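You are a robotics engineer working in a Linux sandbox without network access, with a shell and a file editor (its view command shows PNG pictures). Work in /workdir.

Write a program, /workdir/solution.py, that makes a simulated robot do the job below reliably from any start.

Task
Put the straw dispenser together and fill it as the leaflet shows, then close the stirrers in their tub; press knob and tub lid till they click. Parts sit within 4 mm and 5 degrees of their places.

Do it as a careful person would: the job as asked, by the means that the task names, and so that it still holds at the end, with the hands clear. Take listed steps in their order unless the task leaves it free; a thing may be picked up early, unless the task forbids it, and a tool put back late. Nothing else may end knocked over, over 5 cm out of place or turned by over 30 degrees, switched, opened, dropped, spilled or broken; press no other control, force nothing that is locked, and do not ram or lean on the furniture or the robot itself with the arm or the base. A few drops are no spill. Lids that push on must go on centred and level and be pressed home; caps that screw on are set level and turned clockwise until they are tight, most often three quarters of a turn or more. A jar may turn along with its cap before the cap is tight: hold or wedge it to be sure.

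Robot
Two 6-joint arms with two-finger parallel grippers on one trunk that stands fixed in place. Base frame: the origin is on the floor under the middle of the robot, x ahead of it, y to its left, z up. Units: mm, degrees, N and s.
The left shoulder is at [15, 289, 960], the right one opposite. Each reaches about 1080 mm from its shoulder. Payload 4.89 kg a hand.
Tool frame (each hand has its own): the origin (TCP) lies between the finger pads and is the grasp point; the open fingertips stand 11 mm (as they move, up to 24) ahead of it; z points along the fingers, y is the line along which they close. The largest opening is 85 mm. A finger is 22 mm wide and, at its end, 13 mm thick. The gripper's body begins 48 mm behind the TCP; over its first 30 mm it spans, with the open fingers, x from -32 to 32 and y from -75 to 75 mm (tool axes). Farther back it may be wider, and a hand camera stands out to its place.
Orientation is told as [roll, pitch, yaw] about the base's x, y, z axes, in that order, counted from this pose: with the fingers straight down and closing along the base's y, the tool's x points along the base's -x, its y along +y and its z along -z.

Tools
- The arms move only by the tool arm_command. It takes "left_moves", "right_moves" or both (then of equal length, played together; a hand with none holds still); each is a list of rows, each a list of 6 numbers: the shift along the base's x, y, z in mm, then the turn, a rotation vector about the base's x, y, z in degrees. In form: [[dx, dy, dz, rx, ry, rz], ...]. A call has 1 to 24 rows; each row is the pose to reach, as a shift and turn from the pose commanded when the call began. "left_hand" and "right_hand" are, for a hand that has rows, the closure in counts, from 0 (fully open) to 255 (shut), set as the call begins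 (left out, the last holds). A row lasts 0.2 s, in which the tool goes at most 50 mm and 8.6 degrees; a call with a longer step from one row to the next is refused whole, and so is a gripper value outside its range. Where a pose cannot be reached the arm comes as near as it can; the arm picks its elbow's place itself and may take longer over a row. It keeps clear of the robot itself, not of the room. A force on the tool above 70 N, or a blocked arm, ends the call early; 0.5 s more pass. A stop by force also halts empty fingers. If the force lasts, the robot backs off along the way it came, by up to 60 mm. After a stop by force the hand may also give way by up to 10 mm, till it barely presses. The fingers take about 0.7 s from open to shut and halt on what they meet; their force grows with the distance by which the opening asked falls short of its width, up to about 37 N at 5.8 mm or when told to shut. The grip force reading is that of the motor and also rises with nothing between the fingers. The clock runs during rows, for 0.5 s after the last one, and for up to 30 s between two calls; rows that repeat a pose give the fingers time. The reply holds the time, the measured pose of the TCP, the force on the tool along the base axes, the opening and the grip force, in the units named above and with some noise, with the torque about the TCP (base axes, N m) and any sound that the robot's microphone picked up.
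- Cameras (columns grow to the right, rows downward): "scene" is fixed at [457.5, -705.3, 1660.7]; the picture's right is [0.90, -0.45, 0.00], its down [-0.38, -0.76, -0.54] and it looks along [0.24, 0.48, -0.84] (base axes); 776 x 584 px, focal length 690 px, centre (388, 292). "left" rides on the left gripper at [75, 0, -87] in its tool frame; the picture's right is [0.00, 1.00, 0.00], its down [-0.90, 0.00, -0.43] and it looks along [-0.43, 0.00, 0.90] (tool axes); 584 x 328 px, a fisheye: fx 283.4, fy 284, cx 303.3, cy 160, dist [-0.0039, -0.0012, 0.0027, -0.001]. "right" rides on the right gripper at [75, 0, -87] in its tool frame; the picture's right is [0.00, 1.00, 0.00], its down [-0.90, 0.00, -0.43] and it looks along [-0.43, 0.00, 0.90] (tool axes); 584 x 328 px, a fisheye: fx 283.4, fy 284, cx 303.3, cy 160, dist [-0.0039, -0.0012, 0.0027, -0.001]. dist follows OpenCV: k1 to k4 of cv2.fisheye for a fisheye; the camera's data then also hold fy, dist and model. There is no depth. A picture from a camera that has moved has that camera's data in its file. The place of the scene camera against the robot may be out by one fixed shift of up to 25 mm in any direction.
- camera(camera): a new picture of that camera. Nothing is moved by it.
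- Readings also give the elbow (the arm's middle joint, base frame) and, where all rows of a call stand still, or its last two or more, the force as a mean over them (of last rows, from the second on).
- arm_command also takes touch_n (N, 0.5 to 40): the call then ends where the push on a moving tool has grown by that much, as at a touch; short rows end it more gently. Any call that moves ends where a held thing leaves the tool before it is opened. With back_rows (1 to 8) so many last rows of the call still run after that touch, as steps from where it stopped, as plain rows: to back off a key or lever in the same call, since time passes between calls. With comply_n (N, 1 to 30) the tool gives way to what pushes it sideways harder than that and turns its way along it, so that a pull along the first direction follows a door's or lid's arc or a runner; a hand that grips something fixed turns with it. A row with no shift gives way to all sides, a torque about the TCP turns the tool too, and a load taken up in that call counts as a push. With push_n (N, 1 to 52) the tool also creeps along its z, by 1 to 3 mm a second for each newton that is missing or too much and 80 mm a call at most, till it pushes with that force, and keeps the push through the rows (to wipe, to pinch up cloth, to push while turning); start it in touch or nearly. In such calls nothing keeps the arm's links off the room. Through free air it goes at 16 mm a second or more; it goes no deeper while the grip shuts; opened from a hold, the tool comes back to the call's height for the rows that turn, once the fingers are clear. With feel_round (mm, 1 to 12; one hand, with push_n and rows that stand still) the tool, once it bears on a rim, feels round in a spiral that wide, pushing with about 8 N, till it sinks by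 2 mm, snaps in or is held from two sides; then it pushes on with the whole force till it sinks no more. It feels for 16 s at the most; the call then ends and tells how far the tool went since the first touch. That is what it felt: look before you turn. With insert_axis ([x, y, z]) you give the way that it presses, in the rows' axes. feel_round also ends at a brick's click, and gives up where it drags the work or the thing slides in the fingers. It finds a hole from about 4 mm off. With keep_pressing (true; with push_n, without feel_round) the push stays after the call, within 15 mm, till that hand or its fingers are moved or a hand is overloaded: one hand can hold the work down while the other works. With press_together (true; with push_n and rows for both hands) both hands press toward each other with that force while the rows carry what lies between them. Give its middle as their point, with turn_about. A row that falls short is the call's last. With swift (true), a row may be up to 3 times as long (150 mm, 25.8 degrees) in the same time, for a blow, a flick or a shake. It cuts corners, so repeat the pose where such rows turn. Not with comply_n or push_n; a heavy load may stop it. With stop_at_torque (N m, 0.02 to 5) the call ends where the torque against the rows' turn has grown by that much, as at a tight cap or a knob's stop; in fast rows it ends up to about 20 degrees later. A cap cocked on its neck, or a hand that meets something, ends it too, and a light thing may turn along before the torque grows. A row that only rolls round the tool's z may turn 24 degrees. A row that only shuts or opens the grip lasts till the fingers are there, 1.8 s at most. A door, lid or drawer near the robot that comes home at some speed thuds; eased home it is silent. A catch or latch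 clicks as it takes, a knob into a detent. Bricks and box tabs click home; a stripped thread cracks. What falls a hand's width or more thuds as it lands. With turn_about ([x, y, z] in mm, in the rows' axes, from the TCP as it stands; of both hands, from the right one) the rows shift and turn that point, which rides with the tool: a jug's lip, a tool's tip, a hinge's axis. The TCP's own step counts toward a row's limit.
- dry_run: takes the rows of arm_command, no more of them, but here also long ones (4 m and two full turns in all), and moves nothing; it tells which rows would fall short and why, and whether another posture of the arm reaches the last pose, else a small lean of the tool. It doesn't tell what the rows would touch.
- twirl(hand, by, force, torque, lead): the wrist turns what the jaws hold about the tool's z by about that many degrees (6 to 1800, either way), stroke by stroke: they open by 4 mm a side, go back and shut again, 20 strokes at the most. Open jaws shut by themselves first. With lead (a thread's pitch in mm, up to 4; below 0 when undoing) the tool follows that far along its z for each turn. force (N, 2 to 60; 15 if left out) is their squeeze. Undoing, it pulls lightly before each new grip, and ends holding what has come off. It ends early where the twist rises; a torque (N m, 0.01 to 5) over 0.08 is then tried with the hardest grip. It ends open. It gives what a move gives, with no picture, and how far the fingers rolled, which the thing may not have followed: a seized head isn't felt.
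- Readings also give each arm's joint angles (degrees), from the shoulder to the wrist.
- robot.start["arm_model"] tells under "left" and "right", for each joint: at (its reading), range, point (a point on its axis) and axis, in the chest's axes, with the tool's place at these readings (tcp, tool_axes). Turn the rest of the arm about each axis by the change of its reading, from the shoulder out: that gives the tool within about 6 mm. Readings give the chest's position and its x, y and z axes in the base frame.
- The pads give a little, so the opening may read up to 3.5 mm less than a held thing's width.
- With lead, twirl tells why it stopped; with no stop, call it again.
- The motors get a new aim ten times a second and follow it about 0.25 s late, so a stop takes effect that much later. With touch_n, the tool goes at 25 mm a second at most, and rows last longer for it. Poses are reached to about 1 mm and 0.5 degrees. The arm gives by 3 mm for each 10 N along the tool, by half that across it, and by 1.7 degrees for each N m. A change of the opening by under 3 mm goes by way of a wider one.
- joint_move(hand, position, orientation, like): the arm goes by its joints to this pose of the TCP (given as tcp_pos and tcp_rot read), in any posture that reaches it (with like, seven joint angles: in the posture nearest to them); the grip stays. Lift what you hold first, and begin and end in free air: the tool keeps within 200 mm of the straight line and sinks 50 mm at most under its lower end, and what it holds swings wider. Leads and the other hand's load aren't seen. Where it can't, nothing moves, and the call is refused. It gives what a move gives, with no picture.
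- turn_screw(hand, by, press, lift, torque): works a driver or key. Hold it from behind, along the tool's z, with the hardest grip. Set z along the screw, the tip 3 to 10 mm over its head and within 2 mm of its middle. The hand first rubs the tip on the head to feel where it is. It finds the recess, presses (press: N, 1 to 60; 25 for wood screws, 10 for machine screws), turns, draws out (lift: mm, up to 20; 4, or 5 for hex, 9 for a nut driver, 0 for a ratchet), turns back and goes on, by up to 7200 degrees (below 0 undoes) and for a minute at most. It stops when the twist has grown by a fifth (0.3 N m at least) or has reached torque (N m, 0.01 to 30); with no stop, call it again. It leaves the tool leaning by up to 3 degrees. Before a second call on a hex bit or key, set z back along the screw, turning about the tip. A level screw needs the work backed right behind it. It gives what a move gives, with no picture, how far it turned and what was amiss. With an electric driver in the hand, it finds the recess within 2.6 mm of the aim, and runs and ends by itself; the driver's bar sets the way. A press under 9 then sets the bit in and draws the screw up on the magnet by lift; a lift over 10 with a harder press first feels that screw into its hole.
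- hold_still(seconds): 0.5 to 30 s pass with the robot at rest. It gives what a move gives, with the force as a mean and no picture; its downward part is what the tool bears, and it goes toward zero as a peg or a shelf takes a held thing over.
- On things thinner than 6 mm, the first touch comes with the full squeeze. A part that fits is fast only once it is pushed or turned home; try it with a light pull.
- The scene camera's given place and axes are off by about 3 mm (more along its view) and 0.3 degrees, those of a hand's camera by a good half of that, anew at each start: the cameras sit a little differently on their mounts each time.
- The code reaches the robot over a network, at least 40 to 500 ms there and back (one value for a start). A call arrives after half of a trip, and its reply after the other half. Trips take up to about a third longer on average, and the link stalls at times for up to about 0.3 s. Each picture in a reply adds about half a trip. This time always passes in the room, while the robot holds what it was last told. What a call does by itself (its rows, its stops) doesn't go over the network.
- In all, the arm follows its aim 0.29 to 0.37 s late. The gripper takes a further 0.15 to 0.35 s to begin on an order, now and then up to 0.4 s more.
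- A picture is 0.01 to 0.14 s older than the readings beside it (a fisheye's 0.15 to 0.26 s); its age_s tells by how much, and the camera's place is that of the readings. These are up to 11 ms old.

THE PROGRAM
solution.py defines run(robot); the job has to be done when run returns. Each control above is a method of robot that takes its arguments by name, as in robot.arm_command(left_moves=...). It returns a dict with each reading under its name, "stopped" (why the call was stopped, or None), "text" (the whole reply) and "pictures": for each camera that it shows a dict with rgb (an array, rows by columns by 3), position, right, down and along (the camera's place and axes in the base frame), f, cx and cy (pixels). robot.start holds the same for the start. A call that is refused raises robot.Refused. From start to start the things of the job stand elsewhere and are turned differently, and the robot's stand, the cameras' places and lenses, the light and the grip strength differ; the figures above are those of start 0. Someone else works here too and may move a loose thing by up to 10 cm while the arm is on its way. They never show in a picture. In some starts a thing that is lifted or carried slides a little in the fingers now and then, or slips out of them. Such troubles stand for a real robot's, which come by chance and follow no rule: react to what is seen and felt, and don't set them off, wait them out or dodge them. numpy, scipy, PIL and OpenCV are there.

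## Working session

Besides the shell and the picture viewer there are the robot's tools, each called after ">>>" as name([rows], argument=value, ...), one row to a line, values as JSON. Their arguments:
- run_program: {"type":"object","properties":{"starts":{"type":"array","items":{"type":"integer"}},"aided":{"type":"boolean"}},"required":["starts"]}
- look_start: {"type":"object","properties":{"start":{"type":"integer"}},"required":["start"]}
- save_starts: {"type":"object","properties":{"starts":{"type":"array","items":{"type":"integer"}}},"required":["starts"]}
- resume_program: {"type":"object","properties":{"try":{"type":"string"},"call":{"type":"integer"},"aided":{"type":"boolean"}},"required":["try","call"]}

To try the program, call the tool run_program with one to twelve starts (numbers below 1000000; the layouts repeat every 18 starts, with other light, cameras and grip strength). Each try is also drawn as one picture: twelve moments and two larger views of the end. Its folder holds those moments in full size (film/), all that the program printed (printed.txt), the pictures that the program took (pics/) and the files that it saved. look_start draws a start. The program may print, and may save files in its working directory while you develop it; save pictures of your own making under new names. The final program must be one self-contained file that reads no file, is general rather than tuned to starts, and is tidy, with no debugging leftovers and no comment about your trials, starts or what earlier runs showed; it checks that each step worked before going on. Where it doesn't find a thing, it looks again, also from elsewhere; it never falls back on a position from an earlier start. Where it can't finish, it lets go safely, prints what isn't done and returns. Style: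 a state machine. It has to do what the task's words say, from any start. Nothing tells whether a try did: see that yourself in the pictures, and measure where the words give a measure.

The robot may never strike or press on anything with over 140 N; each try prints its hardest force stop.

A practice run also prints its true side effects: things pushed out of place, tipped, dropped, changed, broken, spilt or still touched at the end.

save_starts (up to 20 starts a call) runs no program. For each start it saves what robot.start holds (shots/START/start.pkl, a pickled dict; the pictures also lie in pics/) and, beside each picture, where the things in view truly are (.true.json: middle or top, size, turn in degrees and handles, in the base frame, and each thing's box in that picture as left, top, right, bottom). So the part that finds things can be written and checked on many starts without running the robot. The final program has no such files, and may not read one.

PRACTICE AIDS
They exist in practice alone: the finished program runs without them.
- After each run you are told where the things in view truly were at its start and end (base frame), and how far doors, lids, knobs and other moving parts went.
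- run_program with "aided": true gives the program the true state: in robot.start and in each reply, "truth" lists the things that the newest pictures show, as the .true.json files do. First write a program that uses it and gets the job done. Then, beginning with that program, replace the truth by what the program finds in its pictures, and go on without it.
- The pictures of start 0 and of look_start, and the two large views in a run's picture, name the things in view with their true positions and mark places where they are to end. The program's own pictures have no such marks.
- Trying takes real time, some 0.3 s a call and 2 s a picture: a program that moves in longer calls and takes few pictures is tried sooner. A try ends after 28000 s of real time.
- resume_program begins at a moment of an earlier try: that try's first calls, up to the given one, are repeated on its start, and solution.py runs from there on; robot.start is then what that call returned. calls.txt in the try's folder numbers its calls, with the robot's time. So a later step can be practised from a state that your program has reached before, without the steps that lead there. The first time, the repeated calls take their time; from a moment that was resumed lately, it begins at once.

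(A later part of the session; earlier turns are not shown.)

```bash
cd /workdir && cat src/30_vision.py src/40_arm.py
```

```text
# ---------------------------------------------------------------- seeing

def sample(image, uv):
    uv = (uv - 0.5).astype(np.float32)
    return cv2.remap(image, uv[..., 0], uv[..., 1], cv2.INTER_LINEAR, borderMode=cv2.BORDER_REPLICATE)


def hidden(points, eye, solids):
    """Which points have one of the solids between them and the eye."""
    if not solids:
        return np.zeros(len(points), bool)
    frames, halves = (np.array(column) for column in zip(*solids))
    start = frames[:, :3, :3].transpose(0, 2, 1) @ (np.c_[points.T, eye] - frames[:, :3, 3:])
    start, ray, halves = start[..., :-1], start[..., -1:] - start[..., :-1] + 1e-9, halves[..., None] - 0.6
    enter, leave = (-halves - start) / ray, (halves - start) / ray
    near, far = np.minimum(enter, leave).max(1), np.maximum(enter, leave).min(1)
    return np.any((far > np.maximum(near, 0)) & (near < 1), 0)


class Lens:
    """What is learnt about a hand camera: the colour of white and the error of its mount."""

    def __init__(self):
        self.white = None
        self.mount = np.zeros(6)
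        self.certainty = np.diag(1 / np.array([2, 2, 2, 0.25, 0.25, 0.25]) ** 2)


class View:
    """A hand camera's picture, with the parts that the gripper hides masked."""

    def __init__(self, picture, lens, tool, opening, others=()):
        self.lens, self.tool, self.others = lens, tool, list(others)
        self.given = shift(*picture["position"])
        self.given[:3, :3] = np.c_[picture["right"], picture["down"], picture["along"]]
        self.focal = np.array([picture["f"], picture.get("fy", picture["f"])])
        self.centre = np.array([picture["cx"], picture["cy"]])
        self.dist = np.r_[np.asarray(picture["dist"])[::-1], 1]
        rgb = picture["rgb"].astype(np.float32)
        self.free = self.unmasked(rgb.shape[:2], opening)
        if lens.white is None:
            pixels = rgb[self.free > 0]
            low, high = np.percentile(pixels.sum(1), [72, 92])
            lens.white = np.median(pixels[(pixels.sum(1) >= low) & (pixels.sum(1) <= high)], 0)
        self.image = cv2.GaussianBlur(rgb / lens.white, (0, 0), 0.6)

    @property
    def frame(self):
        return self.given @ twist(self.lens.mount)

    def project(self, points):
        local = place(inv(self.frame), points)
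        radius = np.hypot(local[..., 0], local[..., 1]) + 1e-9
        angle = np.minimum(np.arctan2(radius, local[..., 2]), 1.5)
        return self.centre + self.focal * local[..., :2] * (angle * np.polyval(self.dist, angle ** 2) / radius)[..., None]

    def unmasked(self, size, opening):
        rows, columns = np.mgrid[:size[0], :size[1]]
        free = (norm((np.dstack([columns, rows]) - self.centre) / self.focal) < 0.97).astype(np.uint8)
        for solid in hand_solids(opening)[:11]:
            uv = self.project(place(self.tool, wire([solid], 12)))
            cv2.fillConvexPoly(free, cv2.convexHull(uv.astype(np.int32)), 0)
        return cv2.erode(free, np.ones((11, 11), np.uint8), borderValue=0).astype(np.float32)

    def displaced(self, T):
        """The same camera, moved by T."""
        view = copy.copy(self)
        view.given, view.tool = T @ self.given, T @ self.tool
        return view

    def edges(self, shape, T, blockers=(), outline=None):
        """The outline of a shape at pose T as far as this view can show it, in base coordinates."""
        eye = self.frame[:3, 3]
        rows = (outline or shape.outline)(place(inv(T), eye))
        if not len(rows):
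            return rows
        rows = np.c_[place(T, rows[:, :3]), rows[:, 3:6] @ T[:3, :3].T, place(T, rows[:, 6:9]), rows[:, 9:]]
        solids = list(blockers) + self.others + moved(T, shape.hiders)
        clear = sample(self.free, self.project(rows[None, :, :3]))[0] > 0.9
        end_on = norm(np.cross(rows[:, 3:6], unit(rows[:, :3] - eye))) < 0.25
        return rows[clear & ~end_on & ~hidden(rows[:, :3], eye, solids)]

    def normals(self, rows):
        """Picture points of edge rows with their tangents and inward normals."""
        uv = self.project(rows[..., :3])
        tangent = unit(self.project(rows[..., :3] + 0.1 * rows[..., 3:6]) - uv)
        normal = tangent[..., ::-1] * [-1, 1]
        inwards = np.sum((self.project(rows[..., :3] + 0.1 * unit(rows[..., 6:9] - rows[..., :3])) - uv) * normal, -1)
        return uv, tangent, normal * np.where(inwards < 0, -1, 1)[..., None]

    def leverage(self, rows, frame):
        """By how many pixels each edge point moves along its normal for the six freedoms of a frame."""
        uv, _, normal = self.normals(rows)
        slope = np.stack([np.sum((self.project(rows[:, :3] + 0.1 * e) - uv) * normal, 1) for e in np.eye(3)], 1) * 10
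        torque = np.radians(np.cross(rows[:, :3] - frame[:3, 3], slope))
        return np.c_[slope @ frame[:3, :3], torque @ frame[:3, :3]]


def response(step, colour):
    """How well steps in the picture agree with the expected colour steps."""
    return np.where(np.any(colour != 0, -1), np.sum(step * colour, -1), norm(step) / np.sqrt(3))


def tinted(pixels, colour):
    """How far (0 to 1) pixels have the colour that is expected on the inner side of their edge."""
    excess = np.where(colour.max(-1) < 0, 0.62 - pixels.max(-1), np.sum((pixels - 0.5) * colour, -1))
    return np.where(colour.any(-1), np.clip(excess / 0.14, 0, 1), 1)


def match_edges(view, rows, reach):
    """For each edge point the offset, in pixels along its normal, of the likeliest step, and its strength."""
    uv, tangent, normal = view.normals(rows)
    offsets = np.arange(-reach - 1, reach + 1.01, 0.25)
    across = uv[:, None] + offsets[:, None] * normal[:, None]
    profile = np.mean([sample(view.image, across + k * tangent[:, None]) for k in (-1.5, 0, 1.5)], 0)
    slope = response(profile[:, 4:] - profile[:, :-4], rows[:, None, 9:]) / (0.3 + 0.7 * profile.mean((1, 2))[:, None])
    offsets = offsets[3:-3]
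    before, here, after = slope[:, :-2], slope[:, 1:-1], slope[:, 2:]
    peak = (here >= after) & (here > before) & (here > 0.012)
    merit = np.where(peak, np.sqrt(np.abs(here)) * np.exp(-(offsets / reach) ** 2), 0)
    best = np.arange(len(rows)), merit.argmax(1)
    offset = offsets[best[1]] + 0.125 * (before - after)[best] / np.minimum((before - 2 * here + after)[best], -1e-9)
    return uv, normal, np.where(peak[best], offset, reach), np.where(peak[best], here[best], 0)


class Fit:
    """A pose, and the share of the outline that the pictures bear out."""

    def __init__(self, pose, agreeing, count):
        self.pose, self.share, self.merit = pose, agreeing / (count + 3), agreeing - 0.4 * count


CLOSE = (5, 3.5, 2.5, 2, 1.5, 1.5)
ROUGH = (8, 5, 3.5, 2.5, 2, 2)


def refine(shape, guess, views, play, blockers=(), reaches=CLOSE, pivot=np.eye(4), start=None, calibrate=False):
    """Fit a shape's pose to the edges in some views. play: how far each of its six freedoms, taken about the
    pivot, may be off. With calibrate, the mounts of the cameras are fitted along with it."""
    lenses = list({id(view.lens): view.lens for view in views}.values()) if calibrate else []
    mounts = [lens.mount.copy() for lens in lenses]
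    prior = np.zeros((6 + 6 * len(lenses),) * 2)
    prior[:6, :6] = np.diag(1 / np.maximum(play, 1e-3) ** 2)
    for k, lens in enumerate(lenses, 1):
        prior[6 * k:6 * k + 6, 6 * k:6 * k + 6] = lens.certainty
    T = guess if start is None else start
    for reach in reaches:
        errors = [step_between(np.eye(4), inv(guess @ pivot) @ T @ pivot)] + [a.mount - b for a, b in zip(lenses, mounts)]
        information, pull, agreeing, count = prior.copy(), -prior @ np.concatenate(errors), 0, 0
        for view in views:
            rows = view.edges(shape, T, blockers)
            if not len(rows):
                continue
            uv, normal, offset, strength = match_edges(view, rows, reach)
            jacobian = np.hstack([view.leverage(rows, T @ pivot)]
                                 + [-view.leverage(rows, view.frame) * (lens is view.lens) for lens in lenses])
            weight = np.minimum(strength / 0.06, 1) / (1 + (offset / (0.3 * reach)) ** 2)
            information += jacobian.T @ (jacobian * weight[:, None])
            pull += jacobian.T @ (offset * weight)
            tint = tinted(sample(view.image, (uv + (offset[:, None] + 2) * normal)[None])[0], rows[:, 9:])
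            agreeing += np.sum((np.abs(offset) < 0.7 * reach) * np.minimum(strength / 0.025, 1) * tint)
            count += len(rows)
        change = np.linalg.solve(information, pull)
        T = T @ pivot @ twist(change[:6]) @ inv(pivot)
        for k, lens in enumerate(lenses, 1):
            lens.mount = lens.mount + change[6 * k:6 * k + 6]
    covariance = np.linalg.inv(information)
    for k, lens in enumerate(lenses, 1):
        lens.certainty = np.linalg.inv(covariance[6 * k:6 * k + 6, 6 * k:6 * k + 6])
    return Fit(T, agreeing, count)


def evidence(shape, T, views, blockers):
    """How clearly the views show the piece that tells one end of a shape from the other."""
    total = 0
    for view in views if shape.telltale else ():
        rows = view.edges(shape, T, blockers, shape.telltale)
        if len(rows):
            _, _, offset, strength = match_edges(view, rows, 2.5)
            total += np.sum(np.minimum(strength, 0.2) * (np.abs(offset) < 1.5))
    return total


def refine_either_way(shape, guess, views, blockers=(), reaches=CLOSE):
    fit = refine(shape, guess, views, shape.play_at(guess), blockers, reaches)
    if not shape.two_ended or shape.toppled(guess):
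        return fit
    turned = refine(shape, fit.pose @ turn(z=180), views, shape.play, blockers, reaches)
    return max(fit, turned, key=lambda way: way.merit + 100 * evidence(shape, way.pose, views, blockers))


def scatter(shape, guess, views, play, blockers=(), pivot=np.eye(4)):
    """Try many poses around a guess, closing in on the one whose outline lies best on edges."""
    random = np.random.default_rng(0)
    best, play, frame = np.zeros(6), np.asarray(play, float), guess @ pivot
    for width, blur, tries in ((1.0, 4.0, 1500), (0.35, 2.5, 500), (0.15, 1.5, 400), (0.06, 1.0, 300)):
        trials = best + random.normal(size=(tries, 6)) * play * width
        trials[0] = best
        spin = frame[:3, :3] @ Rotation.from_rotvec(trials[:, 3:], degrees=True).as_matrix()
        origin, back = place(frame, trials[:, :3])[:, None], inv(frame @ twist(best))
        score = -0.02 * np.sum((trials / np.maximum(play, 1e-3)) ** 2, 1)
        for view in views:
            rows = view.edges(shape, frame @ twist(best) @ inv(pivot), blockers)
            rows = rows[::len(rows) // 90 + 1]
            if not len(rows):
                continue
            local = place(back, rows[:, :3]), rows[:, 3:6] @ back[:3, :3].T, place(back, rows[:, 6:9])
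            points, directions, inside = (vectors @ spin.transpose(0, 2, 1) for vectors in local)
            uv, _, normal = view.normals(np.concatenate([points + origin, directions, inside + origin], -1))
            image = cv2.GaussianBlur(view.image, (0, 0), 0.6 * blur)
            inner, outer = sample(image, uv + blur * normal), sample(image, uv - blur * normal)
            contrast = response(inner - outer, rows[:, 9:]) / (0.3 + 0.35 * (inner + outer).mean(-1))
            score += np.mean(np.tanh(contrast / 0.25) * sample(view.free, uv), 1) / len(views)
        best = trials[score.argmax()]
    return frame @ twist(best) @ inv(pivot)


def track(shape, guess, views, play, leeway, blockers=(), pivot=np.eye(4)):
    """Fit a shape at its expected pose, or within the wider leeway where that agrees clearly better."""
    near = refine(shape, guess, views, play, blockers, pivot=pivot)
    start = scatter(shape, guess, views, leeway, blockers, pivot)
    far = refine(shape, guess, views, leeway, blockers, pivot=pivot, start=start)
    return far if far.share > near.share + 0.08 else near


def search(shape, views, height, region, attitude=np.eye(4), yaws=None, keep=3, cell=2.5):
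    """Look for a shape anywhere in a region (x0, x1, y0, y1), its origin at the given height.
    The outline is slid over views from above; returns (score, pose), the best first."""
    eye = place(inv(attitude), 2000 * Z)
    rows = shape.outline(eye)
    rows = rows[~hidden(rows[:, :3], eye, shape.hiders)]
    points, inside = place(attitude, rows[:, :3]), place(attitude, rows[:, 6:9])
    normal = np.cross(rows[:, 3:6] @ attitude[:3, :3].T, Z)
    level = norm(normal) > 0.4
    normal = unit(normal) * np.where(np.sum(normal * (inside - points), 1) < 0, -1, 1)[:, None]
    points, normal, colours = points[level], normal[level], rows[level, 9:]
    radius = norm(points[:, :2]).max()
    low = np.array(region[::2]) - radius - 4 * cell
    size = [fft.next_fast_len(int(n)) for n in (np.array(region[1::2]) + radius + 4 * cell - low) / cell]
    ground = np.stack(np.meshgrid(*(a + cell * np.arange(n) for a, n in zip(low, size)), indexing="ij"), -1)
    kinds = np.c_[np.round(points[:, 2] / max(12, np.ptp(points[:, 2]) / 8)), colours]
    layers = []
    for kind in np.unique(kinds, axis=0):
        members = (kinds == kind).all(1)
        plane = np.dstack([ground, np.full(size, height + points[members, 2].mean())])
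        total, weights = 0, 1e-3
        for view in views:
            uv = view.project(plane)
            flat = cv2.GaussianBlur(sample(view.image, uv), (0, 0), 0.8)
            dx, dy = np.gradient(flat, axis=(0, 1))
            gradient = (dx + 1j * dy) / (0.3 + 0.7 * flat.mean(-1, keepdims=True))
            if kind[1:].any():
                field = gradient @ kind[1:]
                field *= cv2.dilate(tinted(flat, kind[1:]), np.ones((5, 5))) / (np.abs(field) + 0.05)
            else:
                field = np.mean(gradient ** 2, -1)
                field = field / (np.abs(field) + 0.02 ** 2)
            ray = view.frame[:3, 3] - plane
            weight = sample(view.free, uv) * (np.abs(ray[..., 2]) / norm(ray)) ** 6
            total, weights = total + weight * field, weights + weight
        layers.append((members, 1 if kind[1:].any() else 2, fft.fft2((total / weights).astype(np.complex64))))
    if yaws is None:
        period = 360 if shape.toppled(attitude) else 180 if shape.two_ended else max(shape.period, 1)
        yaws = np.arange(0, period, np.degrees(min(2.2 * cell / radius, 0.2)))
    best, best_yaw = np.full(size, -1.0), np.zeros(size)
    for yaw in yaws:
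        spin, spectrum = np.exp(1j * np.radians(yaw)), 0
        for members, power, layer in layers:
            spots = (points[members, 0] + 1j * points[members, 1]) * spin / cell
            kernel = np.zeros(size, np.complex64)
            np.add.at(kernel, (np.round(spots.real).astype(int), np.round(spots.imag).astype(int)),
                      ((normal[members, 0] + 1j * normal[members, 1]) * spin) ** power)
            spectrum = spectrum + layer * fft.fft2(kernel).conj()
        score = fft.ifft2(spectrum).real / len(points)
        best_yaw[score > best] = yaw
        best = np.maximum(best, score)
    best[((ground < region[::2]) | (ground > region[1::2])).any(-1)] = -1
    found = []
    for _ in range(keep):
        peak = np.unravel_index(best.argmax(), size)
        T = shift(*ground[peak], height) @ turn(z=best_yaw[peak]) @ attitude
        found.append((best[peak], T))
        offset = (ground - ground[peak]) @ turn(z=best_yaw[peak])[:2, :2]
        best[(np.abs(offset) < np.maximum(0.9 * np.abs(points[:, :2]).max(0), 9)).all(-1)] = -1
    return found


def find(shape, views, region, blockers=(), keep=4, yaws=None, hints=(), fallen=False):
    """Fits of a shape at different places in a region that no blocker takes up, the most convincing first."""
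    postures = [(np.eye(4), level) for level in shape.levels] + ([shape.fallen[:2]] if fallen and shape.fallen else [])
    guesses, fits = [(0.2, T) for T in hints], []
    for attitude, level in postures:
        guesses += search(shape, views, level, region, attitude, yaws, keep, 2.5 if shape.radius < 150 else 4)
    for score, T in guesses:
        fit = refine_either_way(shape, T, views, blockers, ROUGH)
        if not blockers or gap(moved(fit.pose, shape.solids), blockers) > -6:
            fits.append((fit.share + 0.7 * score, fit))
    distinct = []
    for _, fit in sorted(fits, key=lambda pair: -pair[0]):
        level_with = (moved(raised(other.pose, fit.pose[2, 3] - other.pose[2, 3]), shape.solids) for other in distinct)
        if all(gap(moved(fit.pose, shape.solids), solids) > 3 for solids in level_with):
            distinct.append(fit)
    return distinct


# ---------------------------------------------------------------- arms

JOINT_RANGE = np.array([[-170, 170], [-95, 112], [14, 164], [-66, 273], [20, 160], [-175, 175]], float)
SHOULDER = np.array([60.0, -420.0, 960.0])
MIRRORS = {"right": np.eye(4), "left": np.diag([1.0, -1, 1, 1])}


def joints_for(side, T):
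    """Joint angles (elbow up, wrist over the tool) for a tool pose; None out of reach."""
    T = MIRRORS[side] @ T
    x, z = T[:3, 0], T[:3, 2]
    wrist = T[:3, 3] - 242 * z - SHOULDER
    distance = np.hypot(*wrist[:2])
    if distance < 200:
        return None
    pan = np.arctan2(wrist[1], wrist[0]) - np.arcsin(134 / distance)
    ahead, aside = np.array([np.cos(pan), np.sin(pan), 0]), np.array([-np.sin(pan), np.cos(pan), 0])
    link = unit(np.cross(z, aside))
    out, up = (wrist - 100 * link) @ ahead, (wrist - 100 * link)[2]
    cos = (out ** 2 + up ** 2 - 425 ** 2 - 392 ** 2) / (2 * 425 * 392)
    if abs(cos) > 1:
        return None
    elbow = np.arccos(cos)
    lift = np.arctan2(out, up) - np.arctan2(392 * np.sin(elbow), 425 + 392 * cos)
    q = np.degrees([pan, lift, elbow, lift + elbow + np.arctan2(link[2], link @ ahead),
                    np.arccos(z @ aside), np.arctan2(np.cross(x, link) @ z, -link @ x)])
    return q if np.all((q > JOINT_RANGE[:, 0] + 2) & (q < JOINT_RANGE[:, 1] - 2)) else None


def arm_frames(side, q):
    """Frames at the elbow, the three wrist joints and the tool."""
    elbow = shift(*SHOULDER) @ turn(z=q[0]) @ turn(y=q[1]) @ shift(0, 7, 425)
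    first = elbow @ turn(y=q[2]) @ shift(z=392)
    second = first @ turn(y=-q[3]) @ shift(y=127)
    third = second @ shift(x=100) @ turn(x=90 - q[4])
    tool = third @ turn(z=-q[5]) @ shift(z=-242) @ DOWN
    return [MIRRORS[side] @ frame @ MIRRORS[side] for frame in (elbow, first, second, third, tool)]


def arm_solids(side, q):
    """Solids that hold the upper arm, the forearm and the wrist."""
    elbow, first, second, third, _ = arm_frames(side, q)
    out = MIRRORS[side][1, 1]
    return [box((-58, -115 + 75 * out, -270), (58, 115 + 75 * out, 58), elbow),
            box((-45, -45, -392), (45, 45, 0), first), box((-44, -60 + 25 * out, -44), (44, 60 + 25 * out, 44), first),
            box((-58, -44, -44), (58, 44, 44), second), box((-42, -42, -100), (42, 42, 58), third)]


def paced(poses, speed, spin=7.0):
    """Rows along a chain of poses: at most speed mm and spin degrees each, easing in and out."""
    steps = [step_between(a, b) for a, b in zip(poses, poses[1:])]
    lengths = np.array([max(norm(s[:3]) / speed, norm(s[3:]) / spin) + 1e-6 for s in steps])
    marks = np.r_[0, np.cumsum(lengths)]
    count = int(np.ceil(marks[-1])) + (2 if speed > 12 and marks[-1] > 0.5 else 0)
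    rates = np.minimum(1, np.minimum(np.arange(count) + 1, count - np.arange(count)) / 3 + (speed <= 12))
    while rates.sum() < marks[-1]:
        rates = np.insert(rates, count // 2, 1)
    rows = []
    for mark in np.cumsum(rates) / rates.sum() * marks[-1]:
        k = min(np.searchsorted(marks, mark) - 1, len(steps) - 1)
        rows.append(stepped(poses[k], steps[k] * (mark - marks[k]) / lengths[k]))
    return rows


class Arm:
    """One arm with its gripper and camera."""

    def __init__(self, cell, side):
        self.cell, self.side = cell, side
        self.lens = Lens()
        self.aim = self.tool
        self.load = None            # name of the held thing
        self.grasp = None           # the tool's pose in that thing's frame
        self.open_view = None       # some view with the fingers open, to plan others by

    def reading(self, name):
        return self.cell.readings[f"{self.side}_{name}"]

    @property
    def tool(self):
        T = shift(*self.reading("tcp_pos"))
        T[:3, :3] = Rotation.from_euler("xyz", self.reading("tcp_rot"), degrees=True).as_matrix()
        return T @ DOWN

    @property
    def opening(self):
        return float(np.clip(self.reading("opening"), 0, 85))

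    @property
    def joints(self):
        return np.delete(self.reading("joint angles"), 2)

    @property
    def force(self):
        return np.array(self.cell.readings.get(f"{self.side}_mean force", self.reading("ft_force")))

    @property
    def held(self):
        """The pose of the held thing."""
        return self.tool @ inv(self.grasp)

    @property
    def carried(self):
        """The solids of the held thing in the tool's frame."""
        return moved(inv(self.grasp), shape_of(self.load).solids) if self.load else []

    @property
    def solids(self):
        return moved(self.tool, hand_solids(round(self.opening))) + arm_solids(self.side, self.joints)

    def send(self, poses, width=None, **options):
        """One call. Returns why it was cut short, or None."""
        options[f"{self.side}_moves"] = [step_between(self.aim, T).tolist() for T in poses]
        if width is not None:
            options[f"{self.side}_hand"] = int(np.clip(round(255 - 3 * width), 0, 255))
        reply = self.cell.call("arm_command", **options)
        short = "short" in reply["text"] and not reply["stopped"]
        self.aim = self.tool if reply["stopped"] or short else poses[-1]
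        return reply["stopped"] or ("fell short" if short else None)

    def follow(self, poses, speed=45, spin=7.0, width=None, rest=1):
        rows = paced([self.aim] + poses, speed, spin)
        rows += rows[-1:] * rest
        for k in range(0, len(rows), 24):
            stopped = self.send(rows[k:k + 24], width)
            if stopped:
                raise Trouble(f"the {self.side} arm was stopped: {stopped}")

    def settle(self, T):
        """Go to a pose close by, and trim the aim if the tool comes to rest well off it."""
        for _ in range(3):
            self.follow([T], 12, rest=2)
            error = step_between(self.tool, T)
            if np.abs(error[:3]).max() < 0.65 and np.abs(error[3:]).max() < 0.4:
                break
            self.aim = stepped(T, -0.6 * error)

    def feel(self, T, force, speed=5):
        """Go straight to T, but stop at a touch. Returns how much of the way is left."""
        way = unit(T[:3, 3] - self.aim[:3, 3])
        rows = paced([self.aim, T], speed) + [T] * 2
        stopped = any(self.send(rows[k:k + 24], touch_n=force) for k in range(0, len(rows), 24))
        left = float((T[:3, 3] - self.tool[:3, 3]) @ way)
        if stopped:
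            self.aim = shift(*-left * way) @ T
        return left

    def grip(self, width):
        self.send([self.aim] * 3, width)

    def look(self):
        picture = self.cell.robot.camera(camera=self.side)["pictures"][self.side]
        view = View(picture, self.lens, self.tool, round(self.opening), self.cell.other(self).solids)
        if self.opening > 80:
            self.open_view = view
        return view
```

```bash
cd /workdir && cat src/50_cell.py src/60_parts.py
```

```text
# ---------------------------------------------------------------- the room and ways through it

TABLE_TOP = box((300, -1200, 600), (1500, 1200, TABLE))
TRUNK = box((-250, -130, 0), (100, 130, 1100))
ROOM = [TABLE_TOP, TRUNK]
GRIP_PLAY = (2, 1, 1, 0.5, 0.7, 1)          # how far a held thing may be off, in the tool's frame
GRIP_LEEWAY = (7, 1, 7, 0.5, 7, 1)          # and how far once it has slid
OVER_ALL = TABLE + 142          # nothing loose on the table is taller


def shape_of(name):
    return SHAPES[name.split()[0]]


def shoulder(side):
    return place(MIRRORS[side], SHOULDER)


def strain(side, T):
    """A cost for being far from the shoulder, or near the end of the arm's reach or of the wrist's roll."""
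    q = joints_for(side, T)
    return np.inf if q is None else 2 * max(0, 32 - q[2]) + max(0, abs(q[5]) - 155) + 0.01 * norm(T[:3, 3] - shoulder(side))


def within_reach(side, T, inwards=0):
    """Joint angles for the pose drawn towards the shoulder, at least by the given way, until it is reached with ease."""
    towards = unit((shoulder(side) - T[:3, 3]) * [1, 1, 0])
    for way in range(inwards, inwards + 300, 10):
        q = joints_for(side, shift(*way * towards) @ T)
        if q is not None and (q[2] > 22 or way == 0):
            return q
    return None


def clearance(side, T, opening, obstacles, carried=()):
    q = joints_for(side, T)
    if q is None:
        return -99.0
    return gap(moved(T, hand_solids(round(opening)) + list(carried)) + arm_solids(side, q), obstacles)


def route(side, start, goal, opening, obstacles, carried=(), floor=OVER_ALL, margin=16):
    """Poses that lead up, across and down to the goal, no higher than need be; None if there is no way."""
    ends = [(T, clearance(side, T, opening, obstacles, carried)) for T in (start, goal)]

    def clear(T):
        wanted = min([margin] + [room - 1.5 + 0.12 * max(apart(T, end)[0] - 40, 0) for end, room in ends])
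        return clearance(side, T, opening, obstacles, carried) >= wanted

    if joints_for(side, goal) is None:
        return None
    lowest = min(start[2, 3], goal[2, 3])
    if norm((goal - start)[:2, 3]) > 90:
        hanging = max(T[2, 3] - wire(moved(T, hand_solids(0)[:1] + list(carried)), 500)[:, 2].min() for T, _ in ends)
        lowest = max(lowest, floor + hanging)
    for level, inwards in sorted(itertools.product(range(0, 400, 20), (0, 60, 130, 220)), key=sum):
        a, b = (within_reach(side, raised(T, max(0, lowest + level - T[2, 3])), inwards) for T, _ in ends)
        if a is None or b is None:
            continue
        across = np.linspace(a, b, int(np.abs((b - a) * [3, 3, 2, 1, 1, 1]).max() / 8) + 2)
        path = [arm_frames(side, q)[-1] for q in across] + [goal]
        if all(clear(T) for T in paced([start] + path, 25)[::-1]):
            return path
    return None


class Cell:
    """The robot, what is known about the things around it, and moves that keep clear of them."""

    def __init__(self, robot):
        self.robot, self.readings = robot, robot.start
        self.arms = {side: Arm(self, side) for side in MIRRORS}
        self.poses = {}             # things on the table, in the base frame
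        self.fitted = {}            # parts that are in place, in the case's frame
        self.clicks = 0

    def call(self, name, **arguments):
        try:
            self.readings = getattr(self.robot, name)(**arguments)
        except self.robot.Refused as refusal:
            raise Trouble(f"a call was refused: {refusal}") from refusal
        self.clicks += bool(re.search("heard:.*(click|snap)", self.readings["text"]))
        return self.readings

    def other(self, arm):
        return next(other for other in self.arms.values() if other is not arm)

    def solids(self, *without):
        things = dict(self.poses)
        if "case" in things:
            things.update({name: things["case"] @ T for name, T in self.fitted.items()})
        return [solid for name, T in things.items() if name not in without for solid in moved(T, shape_of(name).solids)]

    def blockers(self, *names):
        """What may hide these things from a camera, besides what is in them."""
        return self.solids(*names, "board 1", "board 2", *(self.fitted if "case" in names else ()))

    def shape(self, name):
        """A thing's shape; that of the case is partly hidden by what has been put into it."""
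        shape = copy.copy(shape_of(name))
        if name == "case":
            shape.hiders = shape.hiders + [s for part, T in self.fitted.items() for s in moved(T, shape_of(part).solids)]
        return shape

    def obstacles(self, arm):
        other = self.other(arm)
        return self.solids() + ROOM + other.solids + moved(other.tool, other.carried)

    def route(self, arm, goal, opening, margin=16):
        floor = TABLE if arm.load == "case" else OVER_ALL
        return route(arm.side, arm.aim, goal, opening, self.obstacles(arm), arm.carried, floor, margin)

    def travel(self, arm, goal, width=None):
        opening = max(arm.opening, width or 0)
        path = self.route(arm, goal, opening) or self.route(arm, goal, opening, margin=6)
        if path is None:
            raise Trouble(f"no clear way for the {arm.side} arm")
        pace = (18, 4) if arm.load == "case" else (36, 6.5) if arm.load else (48, 8.2)
        arm.follow(path, *pace, width, rest=2)
        if not arm.load:
            arm.aim = stepped(arm.aim, 0.3 * step_between(arm.aim, arm.tool))

    def park(self, arm):
        goal = shift(*place(MIRRORS[arm.side], np.array([480.0, -480, 1060])))
        if apart(arm.aim, goal)[0] > 20:
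            self.travel(arm, goal @ turn(z=np.clip(heading(arm.aim @ DOWN), -100, 100)) @ DOWN)

    def view(self, arm, point, yaw, height, aside=0.0):
        """A picture of a point, taken with the TCP about that high over it and the picture's width across yaw."""
        self.park(self.other(arm))
        obstacles = self.obstacles(arm)
        outwards = np.cross(unit((point - shoulder(arm.side)) * [1, 1, 0]), Z)
        options = []
        for tilt, higher, extra in itertools.product((0, 15, 30, 45), (0, 40, 90, 150), range(-135, 181, 45)):
            T = shift(*point) @ turn(*tilt * outwards) @ turn(z=yaw + extra) @ shift(15 + aside, 0, height + higher) @ DOWN
            q = joints_for(arm.side, T)
            if q is not None and q[2] > 20:
                cost = 2 * tilt + higher + 80 * abs(np.sin(np.radians(extra))) + 0.2 * np.abs(q - arm.joints).max()
                options.append((cost, T))
        for _, T in sorted(options, key=lambda option: option[0]):
            if clearance(arm.side, T, 85, obstacles) > 20 and self.route(arm, T, 85):
                self.travel(arm, T, 85)
                return arm.look()
        raise Trouble(f"the {arm.side} hand has no view of that place")

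    def stand_by(self, holder, own_view, stops):
        """Bring the other hand to where its camera adds most to the holder's own view of its load,
        clear of the poses that the holder will pass. Returns whether there is such a place."""
        arm, shape, T = self.other(holder), shape_of(holder.load), holder.held
        obstacles, blockers = self.obstacles(arm), self.blockers() + holder.solids
        for U in stops:
            obstacles += moved(U, hand_solids(85) + holder.carried) + arm_solids(holder.side, joints_for(holder.side, U))

        def information(view):
            rows = view.edges(shape, T, blockers if view is not own_view else ())
            leverage = view.leverage(rows, holder.tool)
            return leverage.T @ leverage

        known = information(own_view) + np.diag(1 / np.square(GRIP_LEEWAY))
        corners = place(inv(holder.grasp), shape.corners)
        weights = np.r_[1, 1, 1, np.radians(norm(np.cross(corners[:, None], np.eye(3))).max(0))] ** 2
        camera, options = place(inv(arm.open_view.tool), arm.open_view.frame[:3, 3]), []
        for yaw, tilt, distance in itertools.product(range(0, 360, 15), (45, 58, 70), (270, 340, 420)):
            sight = shift(*place(T, shape.middle)) @ turn(z=yaw) @ turn(y=-tilt) @ shift(z=distance)
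            U = sight @ turn(y=24) @ DOWN @ shift(*-camera)
            if strain(arm.side, U) < 30 and clearance(arm.side, U, 85, obstacles) > 28:
                view = arm.open_view.displaced(U @ inv(arm.open_view.tool))
                view.others = []
                doubt = np.sqrt(np.diag(np.linalg.inv(known + information(view))) @ weights)
                options.append((doubt + 0.04 * strain(arm.side, U), U))
        for _, U in sorted(options, key=lambda option: option[0])[:12]:
            if self.route(arm, U, 85):
                self.travel(arm, U, 85)
                return True
        return False


# ---------------------------------------------------------------- how the parts are held and where they go

class Part:
    """width, opening: between the fingers while it is held, and while they come down around it.
    holds: (cost, place and attitude of the grip in the part's frame, how far the fingertips reach past it).
    seat: its place in the case's frame. entry: where it comes from. push: the force that tells it has arrived.
    nudge: by how much the aim is varied when it catches. drop: how far above its seat it may be let go.
    rest: where it comes to lie, if not at its seat. slack: how far from there it may be found."""

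    def __init__(self, width, opening, holds, seat, entry, push=6, nudge=1.5, drop=0, squeeze=12, loosen=14,
                 rest=None, slack=(4, 4, 4, 5, 5, 5), clicks=False):
        self.width, self.opening, self.squeeze, self.loosen = width, opening, squeeze, loosen
        self.holds = sorted(((cost, T @ DOWN @ shift(z=depth - fingertip(width))) for cost, T, depth in holds),
                            key=lambda hold: hold[0])
        self.seat, self.entry, self.push, self.nudge, self.drop = seat, np.array(entry, float), push, nudge, drop
        self.rest, self.slack, self.clicks = seat if rest is None else rest, np.array(slack, float), clicks


def round_holds(height, depth, leans):
    return [(1.5 * abs(a), shift(z=height) @ turn(z=yaw) @ turn(y=a), depth) for yaw in range(0, 360, 30) for a in leans]


def spare_holds(height, depth, leans):
    """Slanting holds, by which a toppled part is taken up."""
    return [(100 + cost / 2, T, depth) for cost, T, _ in round_holds(height, depth, leans + tuple(-a for a in leans))]


def edge_holds(places, depth, leans):
    """Holds on an edge that runs along x; the hand may lean along it."""
    return [(cost + abs(a), shift(*point) @ turn(z=yaw) @ turn(y=a), depth - 0.1 * abs(a))
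            for cost, point, yaws in places for yaw in yaws for a in leans]


BOTH = (0, 180)
RING = shift(-173, 13, 8)
PARTS = {
    "case": Part(4, 26, edge_holds([(0, (-19, 53.8, 124.5), BOTH)], 38, (0, -15, 15)), np.eye(4), (0, 0, 18), push=16,
                 loosen=18),
    "trough": Part(3, 24, edge_holds([(0.3 * abs(abs(x) - 30), (x, -27.5, 12), [180 * (x > 0)]) for x in (-60, -30, 30, 60)]
                                     + [(12, (x, -27.5, 12), BOTH) for x in (-30, 0, 30)], 6, (0, -15, 15, -30, 30)),
                   shift(0, -57, 8) @ turn(x=5) @ shift(y=29), (0, 0, 128), push=5, nudge=2.5, loosen=12,
                   rest=shift(0, -30.5, 8)),
    "roller": Part(30, 39, [(15 - cant + abs(a), shift(-28 * way) @ turn(x=cant) @ turn(z=90 - 90 * way) @ turn(y=a), 6)
                            for cant in (15, 8, 0) for way in (1, -1) for a in (0, -15, 15)],
                   shift(z=44.5), (0, 0, 101), push=12, nudge=0.4, drop=28, loosen=5),
    "knob": Part(30, 44, [(a ** 2 / 16 + yaw / 20, shift(3) @ turn(y=a) @ turn(z=yaw), depth)
                          for a, depth in ((12, 3.9), (20, 2.4), (50, 3)) for yaw in BOTH],
                 shift(132, 0, 46), (24, 0, 0), push=8, nudge=1, loosen=8, rest=shift(131.5, 0, 45), clicks=True),
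    "window": Part(6, 26, edge_holds([(0, (-25, 0, 77.5), [0]), (0, (25, 0, 77.5), [180])], 18, (0, -15, 15)),
                   shift(0, -17.6, 40.6), (0, 0, 92), push=8, nudge=1, loosen=10),
    "straw": Part(10, 19, [(cost + abs(a), shift(-15 * way) @ turn(z=90 - 90 * way) @ turn(y=a), depth - 0.19 * abs(a))
                           for cost, depth in ((0, 5), (10, 3.5)) for way in (1, -1) for a in (0, -12, 12)],
                  shift(0, 18, 104), (0, 0, 38), push=4, squeeze=4, loosen=8, rest=shift(0, 10, 62),
                  slack=(14, 36, 20, 5, 8, 12)),
    "cover": Part(24, 50, [(cost + 25 * abs(np.cos(np.radians(heading(T)))), T, depth)
                           for cost, T, depth in round_holds(40.5, 9, (0, -15, 15, -25, 25))],
                  shift(0, 13.5, 113.5), (0, 0, 24), nudge=2),
    "tub": Part(50, 72, round_holds(104, 14, (0, -15, 15)) + spare_holds(98, 8, (30, 45, 60, 75)), RING, (0, 0, 42),
                push=5, squeeze=5),
    "bundle": Part(24, 46, round_holds(108, 8, (0, -12, 12)) + spare_holds(102, 2.5, (45, 58)),
                   RING @ shift(z=4), (0, 0, 124), push=4, drop=34, loosen=6, slack=(16, 16, 5, 12, 12, 5)),
    "lid": Part(59, 76, round_holds(6, 3.5, (0,)), RING @ shift(z=111), (0, 0, 20), push=28, nudge=1,
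                clicks=True),
}
ORDER = ["trough", "roller", "knob", "window", "straw 1", "straw 2", "straw 3", "straw 4", "cover", "tub", "bundle", "lid"]
APPROACH = shift(z=-45)


def part_of(name):
    return PARTS[name.split()[0]]


def seating(part, side, hold, case, obstacles):
    """The cost of setting a part in with this hold, and how far above its seat the hand has to let go."""
    seated = case @ part.seat @ hold
    entry = case @ shift(*part.entry) @ part.seat @ hold
    cost = max(strain(side, T) for T in (seated, entry, seated @ APPROACH))
    if cost < np.inf and clearance(side, entry, part.width, obstacles) > 4:
        for drop in range(0, part.drop + 1, 2):
            T = raised(seated, drop)
            room = min(clearance(side, U, part.width + part.loosen, obstacles) for U in (T, T @ APPROACH))
            if room > 1.5:
                return cost + drop + 3 * max(0, 8 - room), drop
    return np.inf, None


def picking(part, side, T, obstacles):
    """The cost of taking hold of a part with the tool at T, and how far the fingers can open there."""
    cost = max(strain(side, U) for U in (T, T @ APPROACH, raised(T, 30)))
    for narrow, opening in enumerate((part.opening, part.width + 8, part.width + 4.5)) if cost < np.inf else ():
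        room = min(clearance(side, U, opening, obstacles) for U in (T, T @ APPROACH))
        if room > 0.8 - 0.5 * narrow:
            return cost + 4 * max(0, 8 - room) + 40 * narrow, opening
        if room < -0.5 * (opening - part.width):
            break
    return np.inf, None


Plan = collections.namedtuple("Plan", "cost side pose hold opening drop", defaults=[None] * 5)


def plan(cell, name, case, gone=(), sides=tuple(MIRRORS)):
    """The easiest way to take a part from where it lies to its seat in a case at the given pose."""
    part, best = part_of(name), Plan(np.inf)
    obstacles = cell.solids(name, *gone) + ROOM
    twins, known = shape_of(name).twins(cell.poses[name]), {}
    for (cost, hold), side in itertools.product(part.holds, sides):
        if cost >= best.cost:
            break
        takes = []
        for T in twins:
            key = side, ((T @ hold).round(1) + 0).tobytes()
            if key not in known:
                known[key] = picking(part, side, T @ hold, obstacles)
            if cost + known[key][0] < best.cost:
                takes.append((T, *known[key]))
        seat_cost, drop = seating(part, side, hold, case, obstacles) if takes else (np.inf, None)
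        for T, pick_cost, opening in takes if seat_cost < np.inf else ():
            roll = abs(joints_for(side, T @ hold)[5] - joints_for(side, case @ part.seat @ hold)[5])
            total = cost + pick_cost + seat_cost + 0.05 * roll + 0.5 * lean(T @ hold @ DOWN) * shape_of(name).toppled(T)
            best = min(best, Plan(total, side, T, hold, opening, drop), key=lambda option: option.cost)
    return best


def effort(cell, names, case):
    """The cost of fitting these parts, one after the other, with the case at the given pose."""
    standing, cell.poses["case"] = cell.poses["case"], case
    total = 0
    for k in reversed(range(len(names))):
        total += plan(cell, names[k], case, names[:k]).cost if total < np.inf else 0
    cell.poses["case"] = standing
    return total


def stations(cell):
    """Free places for the case between the boards, the likeliest first: knob end to the right, ring to the left."""
    right, left = (cell.poses[name][:3, 3] for name in ("board 1", "board 2"))
    bench = shift(*(right + left) / 2) @ turn(z=(heading(cell.poses["board 1"]) + 90) % 180 - 90)
    shape, others, places = SHAPES["case"], cell.solids("case", *cell.fitted), []
    for x, y, yaw in itertools.product(range(-120, 61, 30), range(-100, 101, 10), range(-180, 180, 10)):
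        T = bench @ shift(x, y) @ turn(z=yaw) @ shift(*-shape.middle[:2])
        if place(inv(bench) @ T, shape.corners)[:, 0].min() > -185 and gap(moved(T, shape.solids[:2]), others) > 9:
            turned = apart(T, cell.poses["case"])[1]
            places.append((abs((yaw + 270) % 360 - 180) + 0.5 * turned + 0.2 * abs(x + 60) + 0.3 * abs(y), T))
    chosen = []
    for _, T in sorted(places, key=lambda option: option[0]):
        if all(sum(apart(T, U) * np.array([1, 2.5])) > 45 for U in chosen):
            chosen.append(T)
            yield T


def best_station(cell, names):
    """Where the case should stand for these parts; None if it is well where it is."""
    best, station, tried = effort(cell, names, cell.poses["case"]) - 100, None, 0
    for T in stations(cell) if best > 30 * len(names) else ():
        move = plan(cell, "case", T, cell.fitted)
        cost = move.cost + effort(cell, names, T) if move.cost < np.inf else np.inf
        if cost < best:
            obstacles = cell.solids("case", *cell.fitted) + ROOM
            path = route(move.side, raised(move.pose @ move.hold, 18), raised(T @ move.hold, 18), 2, obstacles,
                         moved(inv(move.hold), SHAPES["case"].solids), TABLE)
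            cost += max(U[2, 3] for U in path) - path[-1][2, 3] if path else np.inf
        if cost < best:
            best, station = cost, T
        tried += 1 if cost < np.inf else 0.1
        if tried > 6 and best < np.inf:
            break
    return station
```

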